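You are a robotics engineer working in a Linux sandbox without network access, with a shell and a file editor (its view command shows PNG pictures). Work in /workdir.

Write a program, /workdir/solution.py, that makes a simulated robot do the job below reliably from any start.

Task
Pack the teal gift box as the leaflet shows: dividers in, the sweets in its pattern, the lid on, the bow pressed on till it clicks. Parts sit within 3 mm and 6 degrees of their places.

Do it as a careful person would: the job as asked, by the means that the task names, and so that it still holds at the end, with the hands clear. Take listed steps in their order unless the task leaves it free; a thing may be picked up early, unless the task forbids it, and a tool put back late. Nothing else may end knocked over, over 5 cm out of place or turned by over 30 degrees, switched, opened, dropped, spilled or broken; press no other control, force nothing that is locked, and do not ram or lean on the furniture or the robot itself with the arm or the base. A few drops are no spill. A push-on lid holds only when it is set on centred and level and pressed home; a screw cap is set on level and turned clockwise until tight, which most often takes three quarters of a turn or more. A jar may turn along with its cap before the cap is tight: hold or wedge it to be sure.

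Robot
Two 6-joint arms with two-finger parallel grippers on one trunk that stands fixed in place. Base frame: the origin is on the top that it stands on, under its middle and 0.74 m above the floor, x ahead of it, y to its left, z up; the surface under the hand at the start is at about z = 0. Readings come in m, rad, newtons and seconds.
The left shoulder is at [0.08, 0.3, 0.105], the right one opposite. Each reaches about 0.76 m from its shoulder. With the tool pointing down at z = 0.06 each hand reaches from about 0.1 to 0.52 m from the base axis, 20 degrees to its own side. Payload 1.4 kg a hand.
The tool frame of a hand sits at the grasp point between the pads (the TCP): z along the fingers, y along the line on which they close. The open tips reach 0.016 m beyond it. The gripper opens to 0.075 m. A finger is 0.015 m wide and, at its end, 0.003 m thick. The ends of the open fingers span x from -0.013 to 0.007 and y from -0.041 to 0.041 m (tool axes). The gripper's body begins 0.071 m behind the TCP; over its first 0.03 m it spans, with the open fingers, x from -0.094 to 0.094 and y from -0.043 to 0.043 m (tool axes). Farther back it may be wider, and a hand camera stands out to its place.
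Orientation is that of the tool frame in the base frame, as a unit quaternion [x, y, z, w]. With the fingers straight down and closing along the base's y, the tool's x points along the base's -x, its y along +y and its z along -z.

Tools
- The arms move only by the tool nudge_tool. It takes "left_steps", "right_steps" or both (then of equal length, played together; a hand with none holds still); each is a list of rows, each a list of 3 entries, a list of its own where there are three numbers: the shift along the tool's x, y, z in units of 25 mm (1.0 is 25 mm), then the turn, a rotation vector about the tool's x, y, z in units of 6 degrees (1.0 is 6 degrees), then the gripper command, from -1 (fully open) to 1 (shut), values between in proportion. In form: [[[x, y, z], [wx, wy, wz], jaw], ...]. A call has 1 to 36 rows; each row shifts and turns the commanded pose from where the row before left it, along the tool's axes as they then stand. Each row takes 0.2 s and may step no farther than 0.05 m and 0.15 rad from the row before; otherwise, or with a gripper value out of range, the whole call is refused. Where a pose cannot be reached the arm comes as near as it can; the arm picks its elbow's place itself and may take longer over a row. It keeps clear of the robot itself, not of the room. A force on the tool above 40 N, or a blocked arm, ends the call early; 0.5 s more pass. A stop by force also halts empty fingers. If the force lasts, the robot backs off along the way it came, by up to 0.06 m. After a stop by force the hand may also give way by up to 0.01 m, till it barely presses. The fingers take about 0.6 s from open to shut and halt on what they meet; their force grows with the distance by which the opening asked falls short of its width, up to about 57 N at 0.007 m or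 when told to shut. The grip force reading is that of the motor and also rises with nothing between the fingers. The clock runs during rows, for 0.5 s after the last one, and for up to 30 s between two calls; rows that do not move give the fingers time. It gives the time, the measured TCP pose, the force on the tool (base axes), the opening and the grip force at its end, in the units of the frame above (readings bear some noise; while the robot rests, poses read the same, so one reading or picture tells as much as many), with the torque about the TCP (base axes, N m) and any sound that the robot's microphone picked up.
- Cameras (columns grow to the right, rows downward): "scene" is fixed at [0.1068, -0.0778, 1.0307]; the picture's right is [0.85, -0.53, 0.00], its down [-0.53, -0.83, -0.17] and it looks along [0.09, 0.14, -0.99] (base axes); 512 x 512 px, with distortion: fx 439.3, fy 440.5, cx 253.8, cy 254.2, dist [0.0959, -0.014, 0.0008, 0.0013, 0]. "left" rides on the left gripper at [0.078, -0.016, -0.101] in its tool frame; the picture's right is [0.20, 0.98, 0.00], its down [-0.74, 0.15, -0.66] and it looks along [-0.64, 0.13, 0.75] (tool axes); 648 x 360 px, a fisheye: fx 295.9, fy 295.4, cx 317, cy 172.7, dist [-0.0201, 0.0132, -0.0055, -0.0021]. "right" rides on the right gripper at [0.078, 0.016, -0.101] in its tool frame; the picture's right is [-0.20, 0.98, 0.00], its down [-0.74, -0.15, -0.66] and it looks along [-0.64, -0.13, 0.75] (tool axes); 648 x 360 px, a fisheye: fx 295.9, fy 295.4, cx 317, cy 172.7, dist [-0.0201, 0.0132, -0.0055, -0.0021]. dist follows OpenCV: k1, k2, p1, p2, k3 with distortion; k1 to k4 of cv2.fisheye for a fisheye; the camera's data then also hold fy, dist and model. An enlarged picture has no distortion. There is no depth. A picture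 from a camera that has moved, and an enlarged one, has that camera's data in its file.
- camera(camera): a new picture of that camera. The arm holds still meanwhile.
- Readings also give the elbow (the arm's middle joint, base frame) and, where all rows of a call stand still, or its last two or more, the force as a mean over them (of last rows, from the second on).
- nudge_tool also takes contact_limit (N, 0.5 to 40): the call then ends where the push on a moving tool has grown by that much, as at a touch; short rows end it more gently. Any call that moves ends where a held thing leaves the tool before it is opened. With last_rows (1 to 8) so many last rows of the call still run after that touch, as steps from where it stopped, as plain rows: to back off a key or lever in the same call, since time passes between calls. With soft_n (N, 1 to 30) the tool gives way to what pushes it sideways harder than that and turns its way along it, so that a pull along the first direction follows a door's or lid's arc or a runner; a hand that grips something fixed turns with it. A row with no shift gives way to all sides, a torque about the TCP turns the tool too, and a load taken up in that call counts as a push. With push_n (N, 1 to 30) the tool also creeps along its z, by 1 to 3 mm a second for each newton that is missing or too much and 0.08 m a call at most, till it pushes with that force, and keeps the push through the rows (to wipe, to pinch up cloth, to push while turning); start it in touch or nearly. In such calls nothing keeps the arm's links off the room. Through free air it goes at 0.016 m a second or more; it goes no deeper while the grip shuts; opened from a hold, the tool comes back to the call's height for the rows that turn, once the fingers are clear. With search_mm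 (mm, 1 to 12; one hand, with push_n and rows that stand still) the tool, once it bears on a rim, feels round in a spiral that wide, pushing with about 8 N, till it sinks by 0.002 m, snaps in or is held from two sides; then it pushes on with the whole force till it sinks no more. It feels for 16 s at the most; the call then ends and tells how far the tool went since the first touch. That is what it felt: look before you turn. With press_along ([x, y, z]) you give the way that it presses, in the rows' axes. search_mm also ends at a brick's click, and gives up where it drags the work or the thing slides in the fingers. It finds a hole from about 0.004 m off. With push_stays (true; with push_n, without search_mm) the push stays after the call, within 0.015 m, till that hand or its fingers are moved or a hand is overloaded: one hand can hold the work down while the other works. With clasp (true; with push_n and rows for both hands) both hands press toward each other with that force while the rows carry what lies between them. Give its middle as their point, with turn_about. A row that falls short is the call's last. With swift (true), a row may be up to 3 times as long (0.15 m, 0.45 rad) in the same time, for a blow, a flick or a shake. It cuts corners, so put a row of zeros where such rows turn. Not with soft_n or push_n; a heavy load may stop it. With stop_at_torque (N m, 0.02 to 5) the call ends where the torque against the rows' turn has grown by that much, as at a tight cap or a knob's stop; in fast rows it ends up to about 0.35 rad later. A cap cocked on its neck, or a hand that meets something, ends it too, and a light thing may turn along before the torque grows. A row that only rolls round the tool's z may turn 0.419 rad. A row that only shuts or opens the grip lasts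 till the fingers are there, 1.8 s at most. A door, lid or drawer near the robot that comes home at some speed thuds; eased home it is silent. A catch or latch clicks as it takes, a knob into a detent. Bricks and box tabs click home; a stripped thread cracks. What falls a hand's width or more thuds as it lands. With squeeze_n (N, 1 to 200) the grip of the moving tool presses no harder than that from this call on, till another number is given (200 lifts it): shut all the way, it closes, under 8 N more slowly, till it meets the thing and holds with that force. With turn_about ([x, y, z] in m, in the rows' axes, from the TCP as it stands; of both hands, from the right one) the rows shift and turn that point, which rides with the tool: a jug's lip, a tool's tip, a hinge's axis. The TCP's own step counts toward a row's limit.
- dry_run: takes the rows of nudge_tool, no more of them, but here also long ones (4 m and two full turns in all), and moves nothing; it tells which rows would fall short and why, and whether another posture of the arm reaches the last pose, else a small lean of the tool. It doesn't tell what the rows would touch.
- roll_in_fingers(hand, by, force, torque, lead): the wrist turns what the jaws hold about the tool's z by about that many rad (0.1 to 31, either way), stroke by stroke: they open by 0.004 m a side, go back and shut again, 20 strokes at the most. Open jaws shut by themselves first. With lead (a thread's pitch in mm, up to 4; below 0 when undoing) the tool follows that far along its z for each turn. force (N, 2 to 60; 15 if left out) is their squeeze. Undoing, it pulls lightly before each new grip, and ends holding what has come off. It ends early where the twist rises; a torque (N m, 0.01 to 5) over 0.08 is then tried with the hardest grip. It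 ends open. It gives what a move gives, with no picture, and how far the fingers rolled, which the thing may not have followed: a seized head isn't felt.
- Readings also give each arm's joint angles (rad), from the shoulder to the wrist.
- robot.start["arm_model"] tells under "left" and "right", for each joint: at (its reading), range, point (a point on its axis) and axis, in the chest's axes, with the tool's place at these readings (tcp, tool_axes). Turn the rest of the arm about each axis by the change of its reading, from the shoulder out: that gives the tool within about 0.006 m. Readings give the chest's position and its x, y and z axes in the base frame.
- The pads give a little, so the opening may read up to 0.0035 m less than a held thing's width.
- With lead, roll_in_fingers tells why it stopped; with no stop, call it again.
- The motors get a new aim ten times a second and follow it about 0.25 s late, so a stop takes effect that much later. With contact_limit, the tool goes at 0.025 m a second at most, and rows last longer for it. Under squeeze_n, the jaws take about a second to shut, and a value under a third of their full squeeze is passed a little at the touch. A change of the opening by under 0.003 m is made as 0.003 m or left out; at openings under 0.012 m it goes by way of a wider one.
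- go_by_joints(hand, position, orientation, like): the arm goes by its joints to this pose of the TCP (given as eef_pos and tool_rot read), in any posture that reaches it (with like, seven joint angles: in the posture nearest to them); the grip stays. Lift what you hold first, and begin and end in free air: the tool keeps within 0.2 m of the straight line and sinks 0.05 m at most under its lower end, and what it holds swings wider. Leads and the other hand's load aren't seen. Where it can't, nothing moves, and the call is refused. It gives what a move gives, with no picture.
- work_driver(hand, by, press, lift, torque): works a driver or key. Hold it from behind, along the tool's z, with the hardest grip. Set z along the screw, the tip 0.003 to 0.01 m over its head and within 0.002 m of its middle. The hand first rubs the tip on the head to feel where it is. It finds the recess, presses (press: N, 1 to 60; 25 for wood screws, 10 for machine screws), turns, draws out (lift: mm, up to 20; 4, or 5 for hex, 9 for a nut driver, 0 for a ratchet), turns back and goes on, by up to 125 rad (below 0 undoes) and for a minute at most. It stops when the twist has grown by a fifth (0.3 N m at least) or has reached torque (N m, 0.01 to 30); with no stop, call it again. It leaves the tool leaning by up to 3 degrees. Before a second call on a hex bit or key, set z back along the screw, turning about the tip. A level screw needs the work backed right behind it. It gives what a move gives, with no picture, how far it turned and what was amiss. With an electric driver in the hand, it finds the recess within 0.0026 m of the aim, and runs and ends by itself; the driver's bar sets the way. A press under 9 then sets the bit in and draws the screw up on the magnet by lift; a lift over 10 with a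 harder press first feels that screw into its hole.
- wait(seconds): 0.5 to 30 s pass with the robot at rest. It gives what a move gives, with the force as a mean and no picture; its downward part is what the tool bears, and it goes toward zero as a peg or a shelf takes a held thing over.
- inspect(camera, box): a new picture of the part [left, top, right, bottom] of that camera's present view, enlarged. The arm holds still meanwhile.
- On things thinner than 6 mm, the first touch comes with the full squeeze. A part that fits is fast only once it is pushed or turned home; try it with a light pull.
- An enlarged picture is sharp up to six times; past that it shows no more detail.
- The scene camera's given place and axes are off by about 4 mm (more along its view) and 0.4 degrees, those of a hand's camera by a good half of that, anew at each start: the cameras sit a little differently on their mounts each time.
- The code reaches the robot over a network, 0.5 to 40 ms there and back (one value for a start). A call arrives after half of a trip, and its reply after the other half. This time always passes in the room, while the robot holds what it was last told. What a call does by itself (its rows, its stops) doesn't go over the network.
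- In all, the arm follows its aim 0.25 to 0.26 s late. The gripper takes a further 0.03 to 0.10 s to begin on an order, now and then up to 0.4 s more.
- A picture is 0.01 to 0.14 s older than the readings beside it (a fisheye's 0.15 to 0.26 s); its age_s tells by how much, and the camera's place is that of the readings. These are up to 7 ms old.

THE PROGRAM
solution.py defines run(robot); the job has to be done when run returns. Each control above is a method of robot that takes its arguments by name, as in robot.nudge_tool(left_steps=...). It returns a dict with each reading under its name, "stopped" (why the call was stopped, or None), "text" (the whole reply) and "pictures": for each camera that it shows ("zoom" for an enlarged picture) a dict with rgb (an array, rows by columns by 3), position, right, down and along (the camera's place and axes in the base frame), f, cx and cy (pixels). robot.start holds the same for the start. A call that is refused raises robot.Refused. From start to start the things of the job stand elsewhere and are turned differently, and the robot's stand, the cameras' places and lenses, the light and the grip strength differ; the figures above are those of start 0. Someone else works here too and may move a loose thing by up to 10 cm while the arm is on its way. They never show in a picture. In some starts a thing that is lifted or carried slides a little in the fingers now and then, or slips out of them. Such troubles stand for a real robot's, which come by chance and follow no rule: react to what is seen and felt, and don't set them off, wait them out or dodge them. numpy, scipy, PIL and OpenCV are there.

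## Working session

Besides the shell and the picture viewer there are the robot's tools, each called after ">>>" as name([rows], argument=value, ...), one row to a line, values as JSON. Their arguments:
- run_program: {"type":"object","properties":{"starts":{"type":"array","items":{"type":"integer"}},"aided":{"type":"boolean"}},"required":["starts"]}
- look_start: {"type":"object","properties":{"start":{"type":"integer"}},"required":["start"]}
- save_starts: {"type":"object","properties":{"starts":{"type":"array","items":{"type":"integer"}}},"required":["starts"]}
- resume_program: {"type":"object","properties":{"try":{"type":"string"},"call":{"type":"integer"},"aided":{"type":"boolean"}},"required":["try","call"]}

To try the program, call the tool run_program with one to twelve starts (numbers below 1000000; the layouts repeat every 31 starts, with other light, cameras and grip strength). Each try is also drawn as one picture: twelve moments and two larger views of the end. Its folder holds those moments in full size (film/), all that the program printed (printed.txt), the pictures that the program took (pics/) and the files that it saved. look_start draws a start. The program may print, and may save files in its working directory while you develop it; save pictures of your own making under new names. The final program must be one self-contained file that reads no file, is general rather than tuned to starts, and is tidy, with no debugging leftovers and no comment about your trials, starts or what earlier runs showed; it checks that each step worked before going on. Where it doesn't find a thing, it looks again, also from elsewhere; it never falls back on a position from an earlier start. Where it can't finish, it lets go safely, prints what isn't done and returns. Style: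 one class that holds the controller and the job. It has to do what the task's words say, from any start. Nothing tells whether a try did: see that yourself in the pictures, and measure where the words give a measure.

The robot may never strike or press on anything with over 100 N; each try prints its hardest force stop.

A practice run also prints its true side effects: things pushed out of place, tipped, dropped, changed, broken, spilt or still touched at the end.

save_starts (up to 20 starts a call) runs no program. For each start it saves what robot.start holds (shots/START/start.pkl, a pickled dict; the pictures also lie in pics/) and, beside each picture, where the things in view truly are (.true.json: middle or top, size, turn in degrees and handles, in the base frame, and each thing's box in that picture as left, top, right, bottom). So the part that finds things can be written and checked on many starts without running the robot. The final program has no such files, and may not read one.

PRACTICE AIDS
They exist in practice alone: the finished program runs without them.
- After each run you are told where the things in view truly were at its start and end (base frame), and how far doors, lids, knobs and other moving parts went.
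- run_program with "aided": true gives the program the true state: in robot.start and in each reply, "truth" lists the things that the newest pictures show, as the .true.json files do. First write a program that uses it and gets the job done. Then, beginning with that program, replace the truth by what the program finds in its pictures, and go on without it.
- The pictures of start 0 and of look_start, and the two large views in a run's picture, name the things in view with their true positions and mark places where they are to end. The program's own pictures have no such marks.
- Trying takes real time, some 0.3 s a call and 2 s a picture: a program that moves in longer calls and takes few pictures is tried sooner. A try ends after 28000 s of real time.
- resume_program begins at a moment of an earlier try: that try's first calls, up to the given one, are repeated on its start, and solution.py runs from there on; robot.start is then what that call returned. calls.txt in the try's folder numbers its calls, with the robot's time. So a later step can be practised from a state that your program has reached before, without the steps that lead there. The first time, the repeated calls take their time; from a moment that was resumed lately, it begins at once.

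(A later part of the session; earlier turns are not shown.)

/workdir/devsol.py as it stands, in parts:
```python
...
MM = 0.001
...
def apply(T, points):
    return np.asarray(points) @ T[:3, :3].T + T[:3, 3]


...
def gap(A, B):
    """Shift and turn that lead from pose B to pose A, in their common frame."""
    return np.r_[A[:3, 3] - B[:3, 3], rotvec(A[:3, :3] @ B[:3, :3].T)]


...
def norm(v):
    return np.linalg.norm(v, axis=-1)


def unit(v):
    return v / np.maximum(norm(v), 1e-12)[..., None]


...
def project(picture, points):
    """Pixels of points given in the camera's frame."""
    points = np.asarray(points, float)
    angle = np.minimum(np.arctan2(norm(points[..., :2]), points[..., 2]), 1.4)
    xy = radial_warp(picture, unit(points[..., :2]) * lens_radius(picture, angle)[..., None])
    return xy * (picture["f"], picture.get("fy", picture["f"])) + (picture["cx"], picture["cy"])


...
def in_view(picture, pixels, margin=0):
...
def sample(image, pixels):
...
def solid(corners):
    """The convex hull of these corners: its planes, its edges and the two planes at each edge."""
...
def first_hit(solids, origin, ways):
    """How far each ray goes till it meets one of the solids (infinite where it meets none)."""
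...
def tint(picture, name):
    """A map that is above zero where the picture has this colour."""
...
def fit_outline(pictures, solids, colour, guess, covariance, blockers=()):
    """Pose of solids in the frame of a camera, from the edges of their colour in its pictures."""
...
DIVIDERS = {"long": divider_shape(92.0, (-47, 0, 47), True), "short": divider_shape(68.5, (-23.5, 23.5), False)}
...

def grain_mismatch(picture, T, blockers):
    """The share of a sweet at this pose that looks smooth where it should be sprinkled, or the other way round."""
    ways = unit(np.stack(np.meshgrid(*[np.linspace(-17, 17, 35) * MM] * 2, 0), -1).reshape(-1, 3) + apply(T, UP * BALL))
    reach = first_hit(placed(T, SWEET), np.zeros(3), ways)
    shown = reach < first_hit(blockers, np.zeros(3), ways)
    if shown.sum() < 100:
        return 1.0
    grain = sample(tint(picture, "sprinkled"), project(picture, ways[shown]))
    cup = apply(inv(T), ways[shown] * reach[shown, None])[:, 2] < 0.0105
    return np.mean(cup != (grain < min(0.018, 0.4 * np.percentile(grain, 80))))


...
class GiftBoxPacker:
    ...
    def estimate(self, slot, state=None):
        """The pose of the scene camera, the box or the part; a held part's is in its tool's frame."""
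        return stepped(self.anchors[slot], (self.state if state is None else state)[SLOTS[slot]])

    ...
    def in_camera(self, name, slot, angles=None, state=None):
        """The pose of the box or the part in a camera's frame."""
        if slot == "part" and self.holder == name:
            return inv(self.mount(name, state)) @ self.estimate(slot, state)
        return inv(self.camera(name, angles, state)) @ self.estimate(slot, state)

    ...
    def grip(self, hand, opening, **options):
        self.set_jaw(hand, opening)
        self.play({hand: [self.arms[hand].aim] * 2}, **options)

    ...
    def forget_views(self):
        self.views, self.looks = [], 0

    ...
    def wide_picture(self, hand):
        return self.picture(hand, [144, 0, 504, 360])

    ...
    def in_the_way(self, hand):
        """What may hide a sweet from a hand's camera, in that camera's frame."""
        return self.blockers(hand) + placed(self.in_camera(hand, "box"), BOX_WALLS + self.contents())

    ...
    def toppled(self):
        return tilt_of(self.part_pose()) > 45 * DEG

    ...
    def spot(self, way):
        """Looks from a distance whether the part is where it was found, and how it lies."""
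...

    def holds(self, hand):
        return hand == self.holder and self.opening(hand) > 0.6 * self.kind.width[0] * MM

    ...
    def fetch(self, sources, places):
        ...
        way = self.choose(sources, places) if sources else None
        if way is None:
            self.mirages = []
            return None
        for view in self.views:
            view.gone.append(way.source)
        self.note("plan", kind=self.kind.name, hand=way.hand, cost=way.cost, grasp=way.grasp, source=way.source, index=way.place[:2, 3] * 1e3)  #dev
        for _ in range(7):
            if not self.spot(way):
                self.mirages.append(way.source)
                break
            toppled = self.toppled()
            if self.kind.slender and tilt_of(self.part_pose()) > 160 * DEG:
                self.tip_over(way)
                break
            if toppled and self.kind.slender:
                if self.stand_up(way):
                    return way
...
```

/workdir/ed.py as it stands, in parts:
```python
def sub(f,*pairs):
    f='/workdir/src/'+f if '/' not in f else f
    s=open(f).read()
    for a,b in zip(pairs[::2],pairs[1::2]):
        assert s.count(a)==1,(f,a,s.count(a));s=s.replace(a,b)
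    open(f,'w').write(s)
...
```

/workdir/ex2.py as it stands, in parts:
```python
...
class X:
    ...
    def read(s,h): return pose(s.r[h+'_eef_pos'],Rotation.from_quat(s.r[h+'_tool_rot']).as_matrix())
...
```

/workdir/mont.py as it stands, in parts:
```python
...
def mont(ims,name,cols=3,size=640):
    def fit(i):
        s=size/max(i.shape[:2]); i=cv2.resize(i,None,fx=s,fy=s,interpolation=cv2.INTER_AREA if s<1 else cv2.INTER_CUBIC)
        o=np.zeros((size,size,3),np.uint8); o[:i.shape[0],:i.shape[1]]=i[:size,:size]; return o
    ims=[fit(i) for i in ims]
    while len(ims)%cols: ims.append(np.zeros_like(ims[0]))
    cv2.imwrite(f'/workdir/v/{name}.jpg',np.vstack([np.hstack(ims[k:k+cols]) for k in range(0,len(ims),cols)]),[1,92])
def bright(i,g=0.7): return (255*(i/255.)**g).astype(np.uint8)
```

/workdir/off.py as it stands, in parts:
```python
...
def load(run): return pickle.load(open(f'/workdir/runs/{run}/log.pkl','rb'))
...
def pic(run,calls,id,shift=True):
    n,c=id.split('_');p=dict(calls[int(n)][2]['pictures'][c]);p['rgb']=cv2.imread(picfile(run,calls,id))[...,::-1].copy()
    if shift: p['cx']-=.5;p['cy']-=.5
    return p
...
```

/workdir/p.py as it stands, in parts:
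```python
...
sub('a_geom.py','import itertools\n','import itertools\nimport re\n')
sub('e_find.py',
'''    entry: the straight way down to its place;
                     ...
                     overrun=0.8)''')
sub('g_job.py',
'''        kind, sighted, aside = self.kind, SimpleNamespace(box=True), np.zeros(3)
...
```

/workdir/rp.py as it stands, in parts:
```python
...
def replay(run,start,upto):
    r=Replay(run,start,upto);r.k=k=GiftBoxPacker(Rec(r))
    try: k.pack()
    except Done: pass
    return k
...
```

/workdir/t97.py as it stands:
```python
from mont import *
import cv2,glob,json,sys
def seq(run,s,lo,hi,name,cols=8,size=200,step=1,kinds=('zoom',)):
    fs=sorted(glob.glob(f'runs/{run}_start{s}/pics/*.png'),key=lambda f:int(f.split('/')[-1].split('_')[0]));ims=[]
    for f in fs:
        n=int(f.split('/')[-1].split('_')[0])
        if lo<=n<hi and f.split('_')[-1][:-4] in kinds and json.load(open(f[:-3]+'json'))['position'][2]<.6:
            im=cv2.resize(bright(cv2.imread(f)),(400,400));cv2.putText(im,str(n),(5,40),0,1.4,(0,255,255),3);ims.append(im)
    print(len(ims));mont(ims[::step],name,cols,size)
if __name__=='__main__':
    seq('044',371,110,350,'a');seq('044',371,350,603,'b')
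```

```bash
cd /workdir && python - <<'E'
from ed import *
sub('e_find.py','''def grain_mismatch(picture, T, blockers):''','''def bare_length(picture, T, half, blockers):
    """How many mm of a divider of this half length, at this pose in the camera's frame, plainly show no gold."""
    spots = apply(T, np.array(list(itertools.product(range(-half, half), (-1, 0, 1), (7, 11, 15)))) * MM)
    pixels = project(picture, spots)
    shown = in_view(picture, pixels, 2) & (first_hit(blockers, np.zeros(3), unit(spots)) > norm(spots))
    bare = shown & (sample(tint(picture, "gold"), pixels) < -0.05)
    return bare.reshape(-1, 9).all(1).sum()


def grain_mismatch(picture, T, blockers):''')
E
python build.py >/dev/null && cp solution.py devsol.py && cp final_043.py solution.py
cat > t102.py <<'E'
exec(open('off.py').read())
from multiprocessing import Pool
def one(run):
    calls,notes,_=load(run);out=[];want=None
    for n,tag,k in notes:
        if tag=='plan': want=k['kind'] if k['kind'] in('long','short') else None
        elif tag=='fit' and want and k['colour']=='gold':
            p=pic(run,calls,k['pictures'][0]);B=[solid(c) for c in k['blockers']];f=k['fit']
            if f['share']>.45:
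                r=[want,round(f['share'],2),int(bare_length(p,f['pose'],92 if want=='long' else 68,B))]
                if want=='short':
                    g=fit_outline([p],DIVIDERS['long'],'gold',k['guess'],2*k['prior'],B);r+=[round(g.share,2),int(bare_length(p,g.pose,92,B))]
                out.append(r)
            want=None
    return run,out
runs=[d.split('/')[-1] for d in sorted(glob.glob('runs/041_*')+glob.glob('runs/035_*')+glob.glob('runs/033_*'))]
with Pool(4) as P:
    for run,out in P.imap(one,runs): print(run[-3:],' | '.join(' '.join(map(str,r))[:1]+' '+' '.join(map(str,r[1:])) for r in out))
E
timeout 200 python t102.py
```

```text
105 l 0.9 0 | l 0.91 0 | s 0.9 0 0.83 0 | s 0.91 0 0.83 0 | s 0.91 0 0.83 0
112 l 0.93 0 | l 0.92 0 | s 0.9 0 0.84 0 | s 0.89 0 0.83 0 | s 0.89 0 0.84 0
114 l 0.9 0 | l 0.93 0 | s 0.93 0 0.57 35 | s 0.79 0 0.51 41 | s 0.94 0 0.57 37
119 l 0.92 0 | l 0.93 0 | s 0.88 0 0.55 40 | s 0.91 0 0.53 40 | s 0.9 0 0.53 40
120 l 0.92 0 | l 0.94 0 | s 0.86 0 0.54 38 | s 0.88 0 0.58 30 | s 0.91 0 0.58 35
122 l 0.93 0 | l 0.92 0 | s 0.91 0 0.53 41 | s 0.91 0 0.54 40 | s 0.89 0 0.6 43
149 l 0.94 0 | l 0.92 0 | s 0.91 0 0.83 0 | s 0.9 0 0.84 0 | s 0.92 0 0.82 0
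152 l 0.71 0 | l 0.93 0 | s 0.88 0 0.53 41 | s 0.88 0 0.52 41 | s 0.88 0 0.54 40
182 l 0.87 0 | l 0.84 0 | s 0.91 0 0.58 35 | s 0.75 0 0.5 32 | s 0.92 0 0.57 41
201 l 0.9 0 | l 0.92 0 | s 0.89 0 0.59 27 | s 0.89 0 0.66 8 | s 0.87 0 0.81 0 | s 0.5 0 0.49 0 | s 0.5 0 0.49 0 | s 0.5 0 0.47 0 | s 0.5 0 0.46 0 | s 0.47 0 0.48 0 | s 0.51 0 0.49 0 | s 0.51 0 0.48 0 | s 0.46 0 0.48 0 | s 0.5 0 0.48 0 | s 0.49 0 0.43 0 | s 0.52 0 0.49 0 | s 0.51 0 0.49 0 | s 0.5 0 0.48 0 | s 0.51 0 0.49 0 | s 0.5 0 0.48 0 | s 0.52 0 0.49 0
203 l 0.95 0 | l 0.94 0 | s 0.92 0 0.55 42 | s 0.91 0 0.52 41 | s 0.9 0 0.54 41
204 l 0.93 0 | l 0.92 0 | s 0.89 0 0.83 0 | s 0.89 0 0.83 0 | s 0.9 0 0.83 0
206 l 0.9 0 | l 0.89 0 | s 0.9 0 0.54 42 | s 0.52 0 0.36 42 | s 0.9 0 0.61 42
208 l 0.95 0 | l 0.94 0 | s 0.93 0 0.59 29 | s 0.92 0 0.56 39 | s 0.92 0 0.56 37
209 l 0.97 0 | l 0.96 0 | s 0.9 0 0.54 41 | s 0.91 0 0.53 41 | s 0.91 0 0.53 41 | s 0.89 0 0.55 41
211 l 0.93 0 | l 0.94 0 | s 0.92 0 0.84 0 | s 0.9 0 0.85 0 | s 0.91 0 0.83 0
213 l 0.9 0 | l 0.87 0 | s 0.9 0 0.57 39 | s 0.78 0 0.54 32 | s 0.85 0 0.54 36
215 l 0.9 0 | l 0.92 0 | s 0.9 0 0.52 41 | s 0.9 0 0.54 42 | s 0.9 0 0.52 41
310 l 0.98 0 | l 0.92 0 | s 0.91 0 0.53 42 | s 0.9 0 0.55 46 | s 0.76 0 0.41 41
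311 l 0.93 0 | l 0.95 0 | s 0.9 0 0.53 41 | s 0.9 0 0.53 41 | s 0.89 0 0.53 41
313 l 0.92 0 | l 0.94 0 | s 0.93 0 0.59 34 | s 0.92 0 0.58 38 | s 0.92 0 0.57 36
315 l 0.93 0 | l 0.94 0 | s 0.92 0 0.54 41 | s 0.93 0 0.59 34 | s 0.88 0 0.52 41
316 l 0.94 0 | l 0.95 0 | s 0.91 0 0.55 41 | s 0.94 0 0.6 26 | s 0.94 0 0.64 17
318 l 0.93 0 | l 0.91 0 | s 0.9 0 0.57 42 | s 0.9 0 0.53 41 | s 0.9 0 0.52 41
319 l 0.91 0 | l 0.94 0 | s 0.92 0 0.53 42 | s 0.89 0 0.54 42 | s 0.89 0 0.51 42
322 l 0.91 0 | l 0.93 0 | s 0.91 0 0.83 0 | s 0.92 0 0.83 0 | s 0.91 0 0.83 0
324 l 0.93 0 | l 0.94 0 | s 0.88 0 0.84 0 | s 0.92 0 0.83 0 | s 0.92 0 0.84 0
326 l 0.9 0 | l 0.92 0 | s 0.9 0 0.54 40 | s 0.89 0 0.53 41 | s 0.9 0 0.53 41
329 l 0.95 0 | l 0.96 0 | s 0.92 0 0.83 0 | s 0.91 0 0.82 0 | s 0.92 0 0.84 0
332 l 0.95 0 | l 0.96 0 | s 0.94 0 0.58 29 | s 0.9 0 0.57 35 | s 0.94 0 0.59 31
```

```bash
cd /workdir && python - <<'E'
from ed import *
sub('g_job.py','''    def holds(self, hand):''','''    def is_whole(self, way):
        """Whether a standing divider has its kind's length; the fingers close so that they hide neither end.

        One that is too short, or off the place where it was found, may be a neighbour: the finds are then void.
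        """
        self.grip(way.hand, 0.016)
        picture, T = self.wide_picture(way.hand), self.in_camera(way.hand, "part")
        whole = bare_length(picture, T, self.kind.radius, self.in_the_way(way.hand)) < 25
        self.note("whole", bare=bare_length(picture, T, self.kind.radius, self.in_the_way(way.hand)), off=gap(way.source, self.estimate("part"))[:2] * 1e3)  #dev
        if not whole or norm(gap(way.source, self.estimate("part"))[:2]) > 0.018:
            self.forget_views()
        return whole

    def holds(self, hand):''',
'''            if not self.spot(way):
''','''            if not self.spot(way) or (self.kind.slender and not (self.toppled() or self.is_whole(way))):
''')
E
python build.py >/dev/null && cp solution.py devsol.py && python build.py final && awk 'length>120' solution.py | wc -l && diff final_043.py solution.py
python - <<'E'
from mont import *
import cv2,glob
a=[]
for s in [365,366,367,368,369,370,371,375,380,384,388,394]:
    fs=sorted(glob.glob(f'runs/044_start{s}/pics/*.png'),key=lambda f:int(f.split('/')[-1].split('_')[0]))
    im=bright(cv2.imread(fs[-2]));cv2.putText(im,str(s),(5,30),0,1,(255,255,255),2);a.append(im)
mont(a,'a',4,360)
from t97 import seq
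seq('044',394,880,1100,'b',cols=8,size=200,step=2)
E
grep dry_run runs/044_start394/calls.txt | awk '{print $1}' | tr '\n' ' '
```

```text
2160 lines
0
777a778,786
> def bare_length(picture, T, half, blockers):
>     """How many mm of a divider of this half length, at this pose in the camera's frame, plainly show no gold."""
>     spots = apply(T, np.array(list(itertools.product(range(-half, half), (-1, 0, 1), (7, 11, 15)))) * MM)
>     pixels = project(picture, spots)
>     shown = in_view(picture, pixels, 2) & (first_hit(blockers, np.zeros(3), unit(spots)) > norm(spots))
>     bare = shown & (sample(tint(picture, "gold"), pixels) < -0.05)
>     return bare.reshape(-1, 9).all(1).sum()
> 
> 
1679a1689,1700
>     def is_whole(self, way):
>         """Whether a standing divider has its kind's length; the fingers close so that they hide neither end.
> 
>         One that is too short, or off the place where it was found, may be a neighbour: the finds are then void.
>         """
>         self.grip(way.hand, 0.016)
>         picture, T = self.wide_picture(way.hand), self.in_camera(way.hand, "part")
>         whole = bare_length(picture, T, self.kind.radius, self.in_the_way(way.hand)) < 25
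>         if not whole or norm(gap(way.source, self.estimate("part"))[:2]) > 0.018:
>             self.forget_views()
>         return whole
> 
1981c2002
<             if not self.spot(way):
---
>             if not self.spot(way) or (self.kind.slender and not (self.toppled() or self.is_whole(way))):
38
800 879 883 887 891 913 917 921 925 968 972 
```

View /workdir/v/a.jpg

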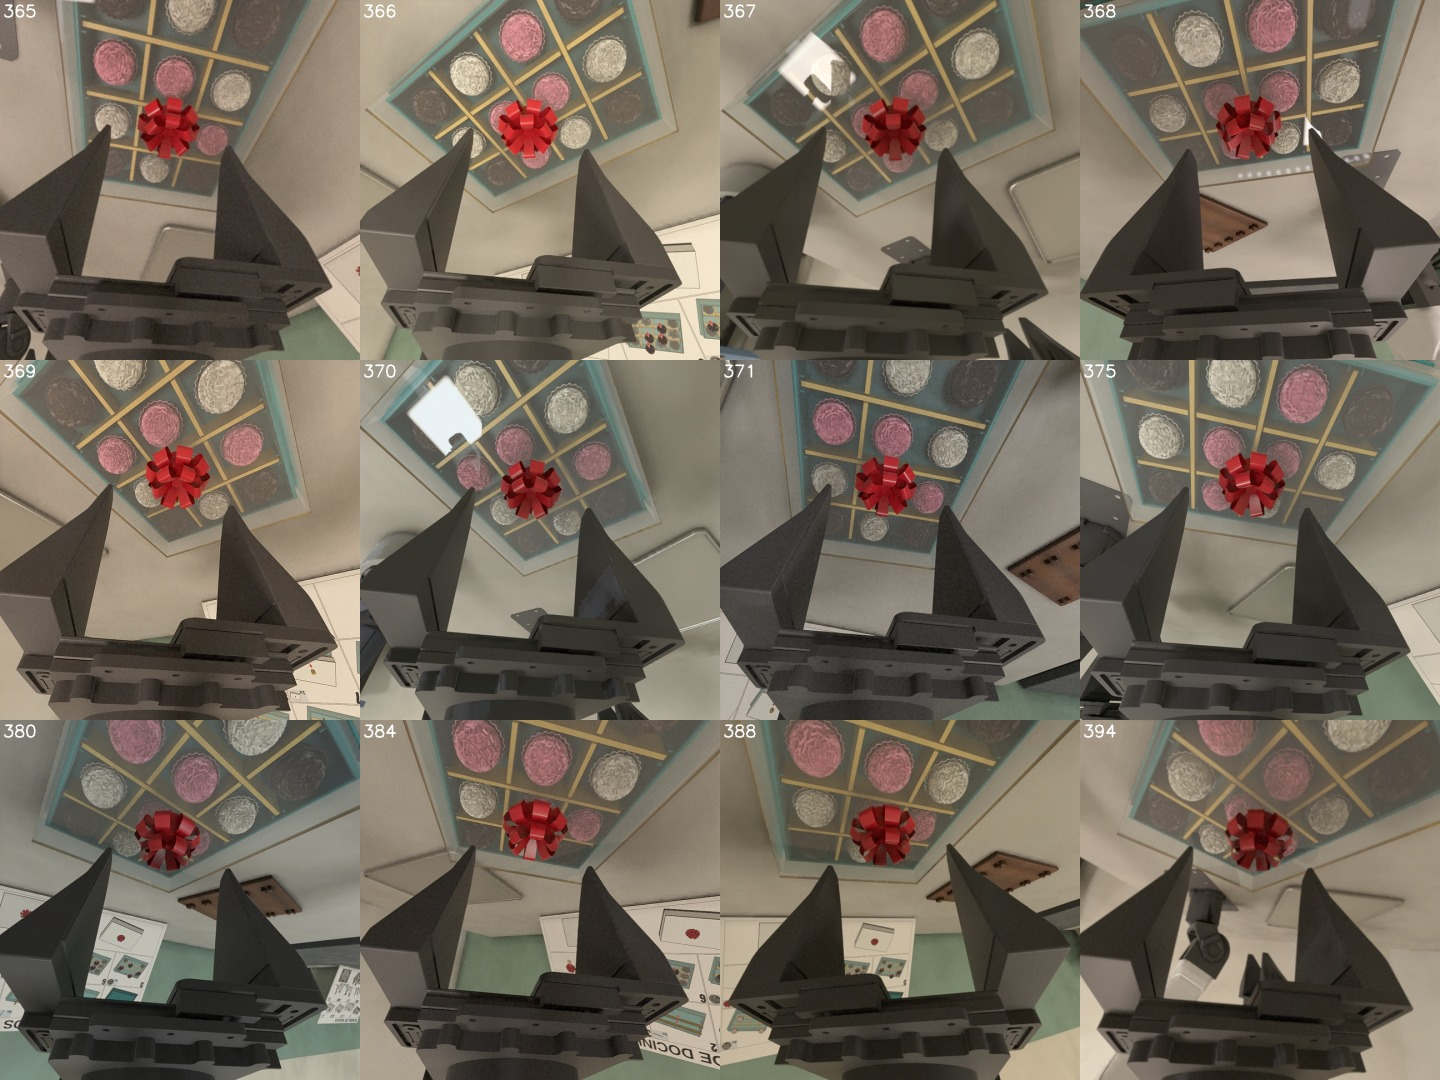

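View /workdir/v/b.jpg

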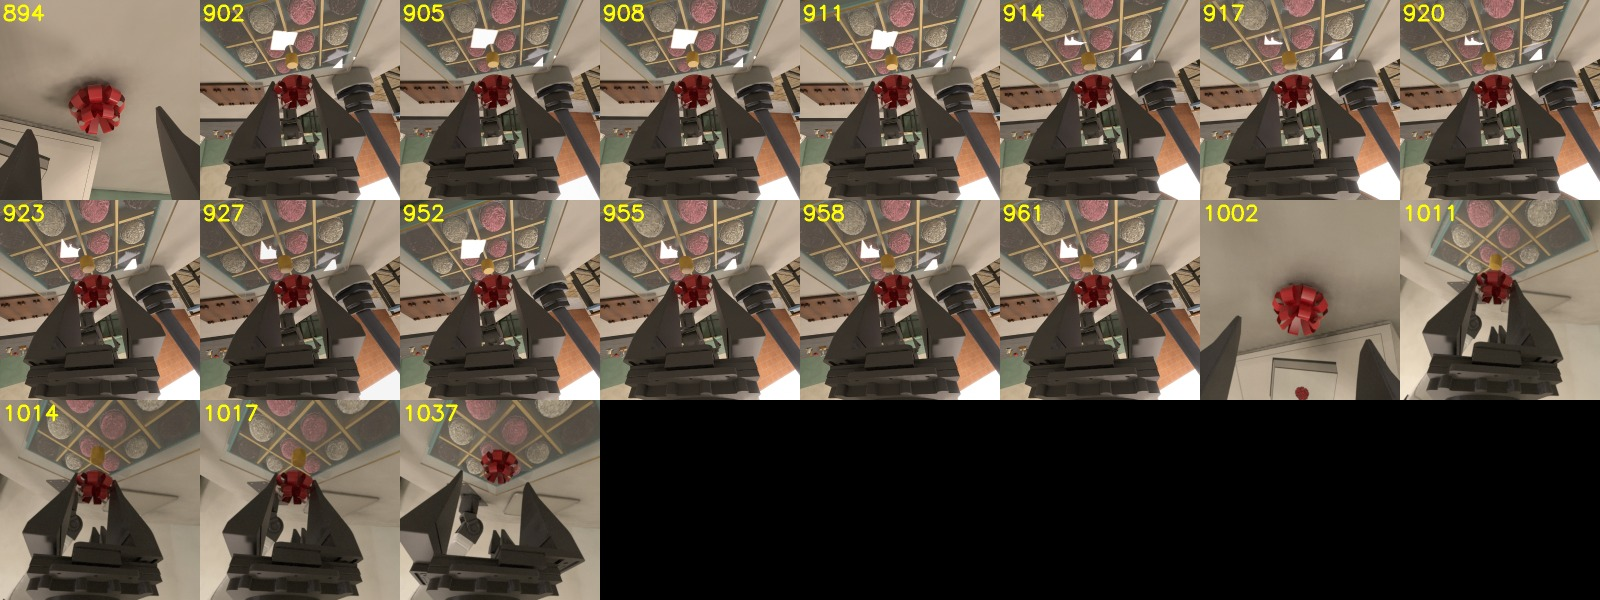

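```bash
cd /workdir && wc -l solution.py && cat rp.py | head -80 && grep -n "is_whole\|bare_length" solution.py
```

```text
2160 solution.py
exec(open('off.py').read())
import os
class Done(BaseException): pass
class Replay:
    class Refused(Exception): pass
    def __init__(s,run,start,upto):
        s.start=pickle.load(open(f'shots/{start}/start.pkl','rb'));s.run=f'{run}_start{start}';s.upto=upto
        s.ids=sorted((f.split('/')[-1][:-4] for f in glob.glob(f'runs/{s.run}/pics/*.png')),key=lambda f:int(f.split('_')[0]))[3:]
        s.r={a:b for a,b in s.start.items() if a!='pictures'}
    def peek(s): return json.load(open(f'runs/{s.run}/pics/{s.ids[0]}.json'))
    def nudge_tool(s,**k):
        r=dict(s.r,stopped=None,text='');p=s.peek()
        for h in HANDS:
            if h+'_steps' in k:
                arm=s.k.arms[h];T=arm.command;U=given_pose(p)@inv(arm.mount)
                if p['position'][2]<.6 and norm(gap(T,U)[:3])<.1: LOG.append('   cmd-vs-real %s %s %s'%(s.ids[0],gap(U,T)[:3]*1e3,gap(U,T)[3:]/DEG))
                if p['position'][2]<.6 and norm(gap(T,U)[:3])<.03 and norm(gap(T,U)[3:])<.3: T=U
                r[h+'_eef_pos']=T[:3,3];r[h+'_tool_rot']=Rotation.from_matrix(T[:3,:3]).as_quat()
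                a=np.array(r[h+'_joint angles'],float);a[JOINTS]=arm.aim;r[h+'_joint angles']=a
                r[h+'_opening']=max((1-arm.jaw)/2*.075,.002)
        s.r=r;return r
    def get(s,key):
        id=s.ids.pop(0)
        if int(id.split('_')[0])>s.upto: raise Done
        p=jpic(s.run,id);p['cx']+=.5;p['cy']+=.5;LOG.append('   pic '+id)
        for a in('position','right','down','along'): p[a]=np.array(p[a])
        return dict(s.r,pictures={key:p})
    def camera(s,camera): return s.get(camera)
    def inspect(s,camera,box): return s.get('zoom')
def replay(run,start,upto):
    r=Replay(run,start,upto);r.k=k=GiftBoxPacker(Rec(r))
    try: k.pack()
    except Done: pass
    return k
if __name__=='__main__':
    k=replay('044',371,123)
    print('\n'.join(re.sub(r' +',' ',re.sub(r' sd .*','',l))[:130] for l in LOG if 'pic' not in l))
    print(k.state[:30].reshape(5,6)*1e3,k.state[60:66]*1e3)
778:def bare_length(picture, T, half, blockers):
1689:    def is_whole(self, way):
1696:        whole = bare_length(picture, T, self.kind.radius, self.in_the_way(way.hand)) < 25
2002:            if not self.spot(way) or (self.kind.slender and not (self.toppled() or self.is_whole(way))):
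```

```bash
cd /workdir && sed -n 775,800p solution.py && sed -n 1660,1710p solution.py && sed -n 1985,2030p solution.py && diff final_043.py solution.py
```

```text
    return np.mean((teal < -0.12) & (gold < -0.02)) > 0.4


def bare_length(picture, T, half, blockers):
    """How many mm of a divider of this half length, at this pose in the camera's frame, plainly show no gold."""
    spots = apply(T, np.array(list(itertools.product(range(-half, half), (-1, 0, 1), (7, 11, 15)))) * MM)
    pixels = project(picture, spots)
    shown = in_view(picture, pixels, 2) & (first_hit(blockers, np.zeros(3), unit(spots)) > norm(spots))
    bare = shown & (sample(tint(picture, "gold"), pixels) < -0.05)
    return bare.reshape(-1, 9).all(1).sum()


def grain_mismatch(picture, T, blockers):
    """The share of a sweet at this pose that looks smooth where it should be sprinkled, or the other way round."""
    ways = unit(np.stack(np.meshgrid(*[np.linspace(-17, 17, 35) * MM] * 2, 0), -1).reshape(-1, 3) + apply(T, UP * BALL))
    reach = first_hit(placed(T, SWEET), np.zeros(3), ways)
    shown = reach < first_hit(blockers, np.zeros(3), ways)
    if shown.sum() < 100:
        return 1.0
    grain = sample(tint(picture, "sprinkled"), project(picture, ways[shown]))
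    cup = apply(inv(T), ways[shown] * reach[shown, None])[:, 2] < 0.0105
    return np.mean(cup != (grain < min(0.018, 0.4 * np.percentile(grain, 80))))


# ---------------------------------------------------------------- the leaflet's steps

            across = wrap(yaw_of(T) + np.pi / 2 - self.facing(hand, T[:3, 3]), np.pi)
            roll = across - np.clip(across, -30 * DEG, 30 * DEG) + roll / 2
        return self.go(hand, self.view_pose(hand, T[:3, 3], roll, T[2, 3] + (self.kind.top + 45) * MM))

    def expect(self, T, doubt):
        """Starts the part's estimate at a pose; one that has strayed from where it first lay may lie on something."""
        self.assume("part", T, doubt * self.kind.found_within)
        if self.perched(T) or (self.strayed(T) and not self.in_box(T)):
            self.doubt("part", doubt * self.kind.strays_within)

    def spot(self, way):
        """Looks from a distance whether the part is where it was found, and how it lies."""
        hand = way.hand
        self.expect(way.source, 1.0)
        self.set_jaw(hand, FULL_OPENING)
        if not ((self.kind.slender and self.view_part(hand, way.source))
                or self.stand_off(hand, way.source @ way.grasp, 0.04, 0.045)):
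            return False
        seen = self.sight_part(hand, any_yaw=True)
        doubtful = (self.share < 0.8 or not seen) and (self.share > 0.3 or self.in_box(way.source))
        if self.kind.shape is SWEET and doubtful:
            self.find_lie(hand, self.sweet_lies, spread(2, (4, 4, 0.1)))
            return self.sight_part(hand)
        doubtful = 0.3 < self.share < 0.6 or (self.lost and (self.share < 0.7 or self.strayed(way.source)))
        if self.kind.slender and doubtful:
            self.find_lie(hand, self.divider_lies, spread(3, (12, 3, 3)))
            return self.sight_part(hand) and self.view_part(hand, self.estimate("part")) and self.sight_part(hand)
        return seen

    def is_whole(self, way):
        """Whether a standing divider has its kind's length; the fingers close so that they hide neither end.

        One that is too short, or off the place where it was found, may be a neighbour: the finds are then void.
        """
        self.grip(way.hand, 0.016)
        picture, T = self.wide_picture(way.hand), self.in_camera(way.hand, "part")
        whole = bare_length(picture, T, self.kind.radius, self.in_the_way(way.hand)) < 25
        if not whole or norm(gap(way.source, self.estimate("part"))[:2]) > 0.018:
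            self.forget_views()
        return whole

    def holds(self, hand):
        return hand == self.holder and self.opening(hand) > 0.6 * self.kind.width[0] * MM

    def take(self, way):
        """Picks the part up; tells whether it is in the hand.

        A sweet is taken by its ball. A grip that is too wide lies on its paper cup and is made anew higher up.
        """
        hand, kind, arm = way.hand, self.kind, self.arms[way.hand]
        self.expect(way.source, 0.5)
                tilt = np.arccos(min(1.0, self.estimate("part")[2, 2]))
                if norm(miss[:2]) < kind.leeway[0] and abs(miss[2]) + kind.radius * tilt < kind.leeway[1]:
                    return True
                if sits is False:
                    break
                sits = False
        return sits

    def fetch(self, sources, places):
        """Picks up one of the parts; gives the way by which it goes to one of the places, or None if that fails."""
        way = self.choose(sources, places) if sources else None
        if way is None:
            self.mirages = []
            return None
        for view in self.views:
            view.gone.append(way.source)
        for _ in range(7):
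            if not self.spot(way) or (self.kind.slender and not (self.toppled() or self.is_whole(way))):
                self.mirages.append(way.source)
                break
            toppled = self.toppled()
            if self.kind.slender and tilt_of(self.part_pose()) > 160 * DEG:
                self.tip_over(way)
                break
            if toppled and self.kind.slender:
                if self.stand_up(way):
                    return way
                continue
            source = self.turn_up() if toppled else self.estimate("part")
            tried, way = way, self.choose([source], [way.place])
            if way and toppled:
                continue
            if not (way and self.take(way)):
                way = way or tried
                break
            if self.kind.shape is SWEET and not (self.lost or self.in_box(source)):
                self.vacant.append(source)
            return way
        self.failures.append((way.hand, way.source @ way.grasp))
        return None

    def true_up(self, hand, place):
        """Checks the part that stands at a place, and sets it anew till it sits well; tells whether it is there.

        The bow is taken anew where it stands and pressed again till it has clicked and stayed on.
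        """
777a778,786
> def bare_length(picture, T, half, blockers):
>     """How many mm of a divider of this half length, at this pose in the camera's frame, plainly show no gold."""
>     spots = apply(T, np.array(list(itertools.product(range(-half, half), (-1, 0, 1), (7, 11, 15)))) * MM)
>     pixels = project(picture, spots)
>     shown = in_view(picture, pixels, 2) & (first_hit(blockers, np.zeros(3), unit(spots)) > norm(spots))
>     bare = shown & (sample(tint(picture, "gold"), pixels) < -0.05)
>     return bare.reshape(-1, 9).all(1).sum()
> 
> 
1679a1689,1700
>     def is_whole(self, way):
>         """Whether a standing divider has its kind's length; the fingers close so that they hide neither end.
> 
>         One that is too short, or off the place where it was found, may be a neighbour: the finds are then void.
>         """
>         self.grip(way.hand, 0.016)
>         picture, T = self.wide_picture(way.hand), self.in_camera(way.hand, "part")
>         whole = bare_length(picture, T, self.kind.radius, self.in_the_way(way.hand)) < 25
>         if not whole or norm(gap(way.source, self.estimate("part"))[:2]) > 0.018:
>             self.forget_views()
>         return whole
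> 
1981c2002
<             if not self.spot(way):
---
>             if not self.spot(way) or (self.kind.slender and not (self.toppled() or self.is_whole(way))):
```

```bash
cd /workdir && cat > t100.py <<'E'
exec(open('rp.py').read().split("if __name__")[0])
k=replay('044',371,125)
print('\n'.join(re.sub(r' +',' ',re.sub(r' sd .*','',l))[:130] for l in LOG[-40:]))
E
timeout 100 python t100.py
```

```text
71 t0 fit dark 071_zoom share 0.66 n 80 d [ 0.1 -0.2 0.1] [ 0.1 -0. 0. ]
 pic 090_left
72 t0 fit teal 072_left share 0.96 n 346 d [-0.4 -3.8 0.9] [-0.9 -0.4 0.2]
 cmd-vs-real 094_zoom [-0. 1.4 0.2] [0.2 0.1 0.1]
 cmd-vs-real 094_zoom [-0. 1.4 0.2] [0.2 0.1 0.1]
 pic 094_zoom
75 t0 fit dark 075_zoom share 0.62 n 76 d [ 0.1 -0.1 -0.2] [ 0. -0. -0.]
 pic 095_left
76 t0 fit teal 076_left share 0.85 n 264 d [-0.6 2.7 -0.2] [0.4 0.2 0.1]
76 t0 search name=box looks=0 found=[]
 pic 099_zoom
 pic 100_zoom
 pic 101_zoom
 pic 102_zoom
 pic 103_zoom
 pic 104_zoom
 pic 105_zoom
85 t0 search name=box looks=1 found=[[220.0, 165.0]]
 pic 106_zoom
86 t0 fit teal 086_zoom share 1.00 n 288 d [ 3.8 -1.7 -0. ] [-0. -0. 0.6]
86 t0 calibrated sighted=6 shift=[ 0. 0. -0.1 0. -0. -0. ]
86 t0 search name=long looks=1 found=[[206.0, 499.0]]
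 pic 109_zoom
 pic 110_zoom
 pic 111_zoom
 pic 112_zoom
 pic 113_zoom
 pic 114_zoom
 pic 115_zoom
94 t0 search name=long looks=2 found=[[206.0, 499.0], [171.0, 506.0]]
94 t0 search name=long looks=2 found=[[206.0, 499.0], [171.0, 506.0]]
94 t0 plan kind=long hand=left cost=0.152 grasp=[-35. 0. 22.8] [ 0. 180. 0.] source=[171.2 505.9 8. ] [ 0. 0. 79.3] index=[ 0. -23
 cmd-vs-real 119_zoom [ 1.4 -0.6 -0.7] [-0.1 0.1 0.3]
 pic 119_zoom
97 t0 fit gold 097_zoom share 0.95 n 198 d [ 4.6 13.2 2.3] [ 2.1 -1. 0.4]
 cmd-vs-real 121_zoom [ 12.4 -33.5 -19.4] [ 0.8 -1.3 60. ]
 pic 121_zoom
99 t0 whole bare=164 off=[ 7.8 -4.2]
99 t0 search name=long looks=0 found=[]
 pic 123_zoom
```

```bash
cd /workdir && for d in runs/044_* runs/043_*; do echo $d $(stat -c %y $d/printed.txt | cut -c12-19) $(ls -tr $d/pics | head -1 | xargs -I{} stat -c %y $d/pics/{} | cut -c12-19); done; grep -rIl "12:35" --include=*.txt runs/044* 2>/dev/null | head; python -c "import ast;ast.parse(open('solution.py').read())"; grep -n "LOG\|open(" solution.py | head
```

```text
runs/044_start365 10:30:56 00:00:00
runs/044_start366 10:37:12 00:00:00
runs/044_start367 10:45:58 00:00:00
runs/044_start368 10:32:47 00:00:00
runs/044_start369 10:36:48 00:00:00
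runs/044_start370 10:38:09 00:00:00
runs/044_start371 11:04:31 00:00:00
runs/044_start375 10:40:11 00:00:00
runs/044_start380 10:34:39 00:00:00
runs/044_start384 10:37:00 00:00:00
runs/044_start388 10:41:31 00:00:00
runs/044_start394 10:45:09 00:00:00
runs/043_start343 09:23:43 00:00:00
runs/043_start345 09:19:44 00:00:00
runs/043_start348 09:23:10 00:00:00
runs/043_start351 09:25:26 00:00:00
runs/043_start352 09:25:32 00:00:00
runs/043_start354 09:19:34 00:00:00
runs/043_start356 09:16:01 00:00:00
runs/043_start358 09:26:48 00:00:00
runs/043_start359 09:31:17 00:00:00
runs/043_start361 09:23:56 00:00:00
runs/043_start362 09:33:36 00:00:00
runs/043_start364 09:26:10 00:00:00
```

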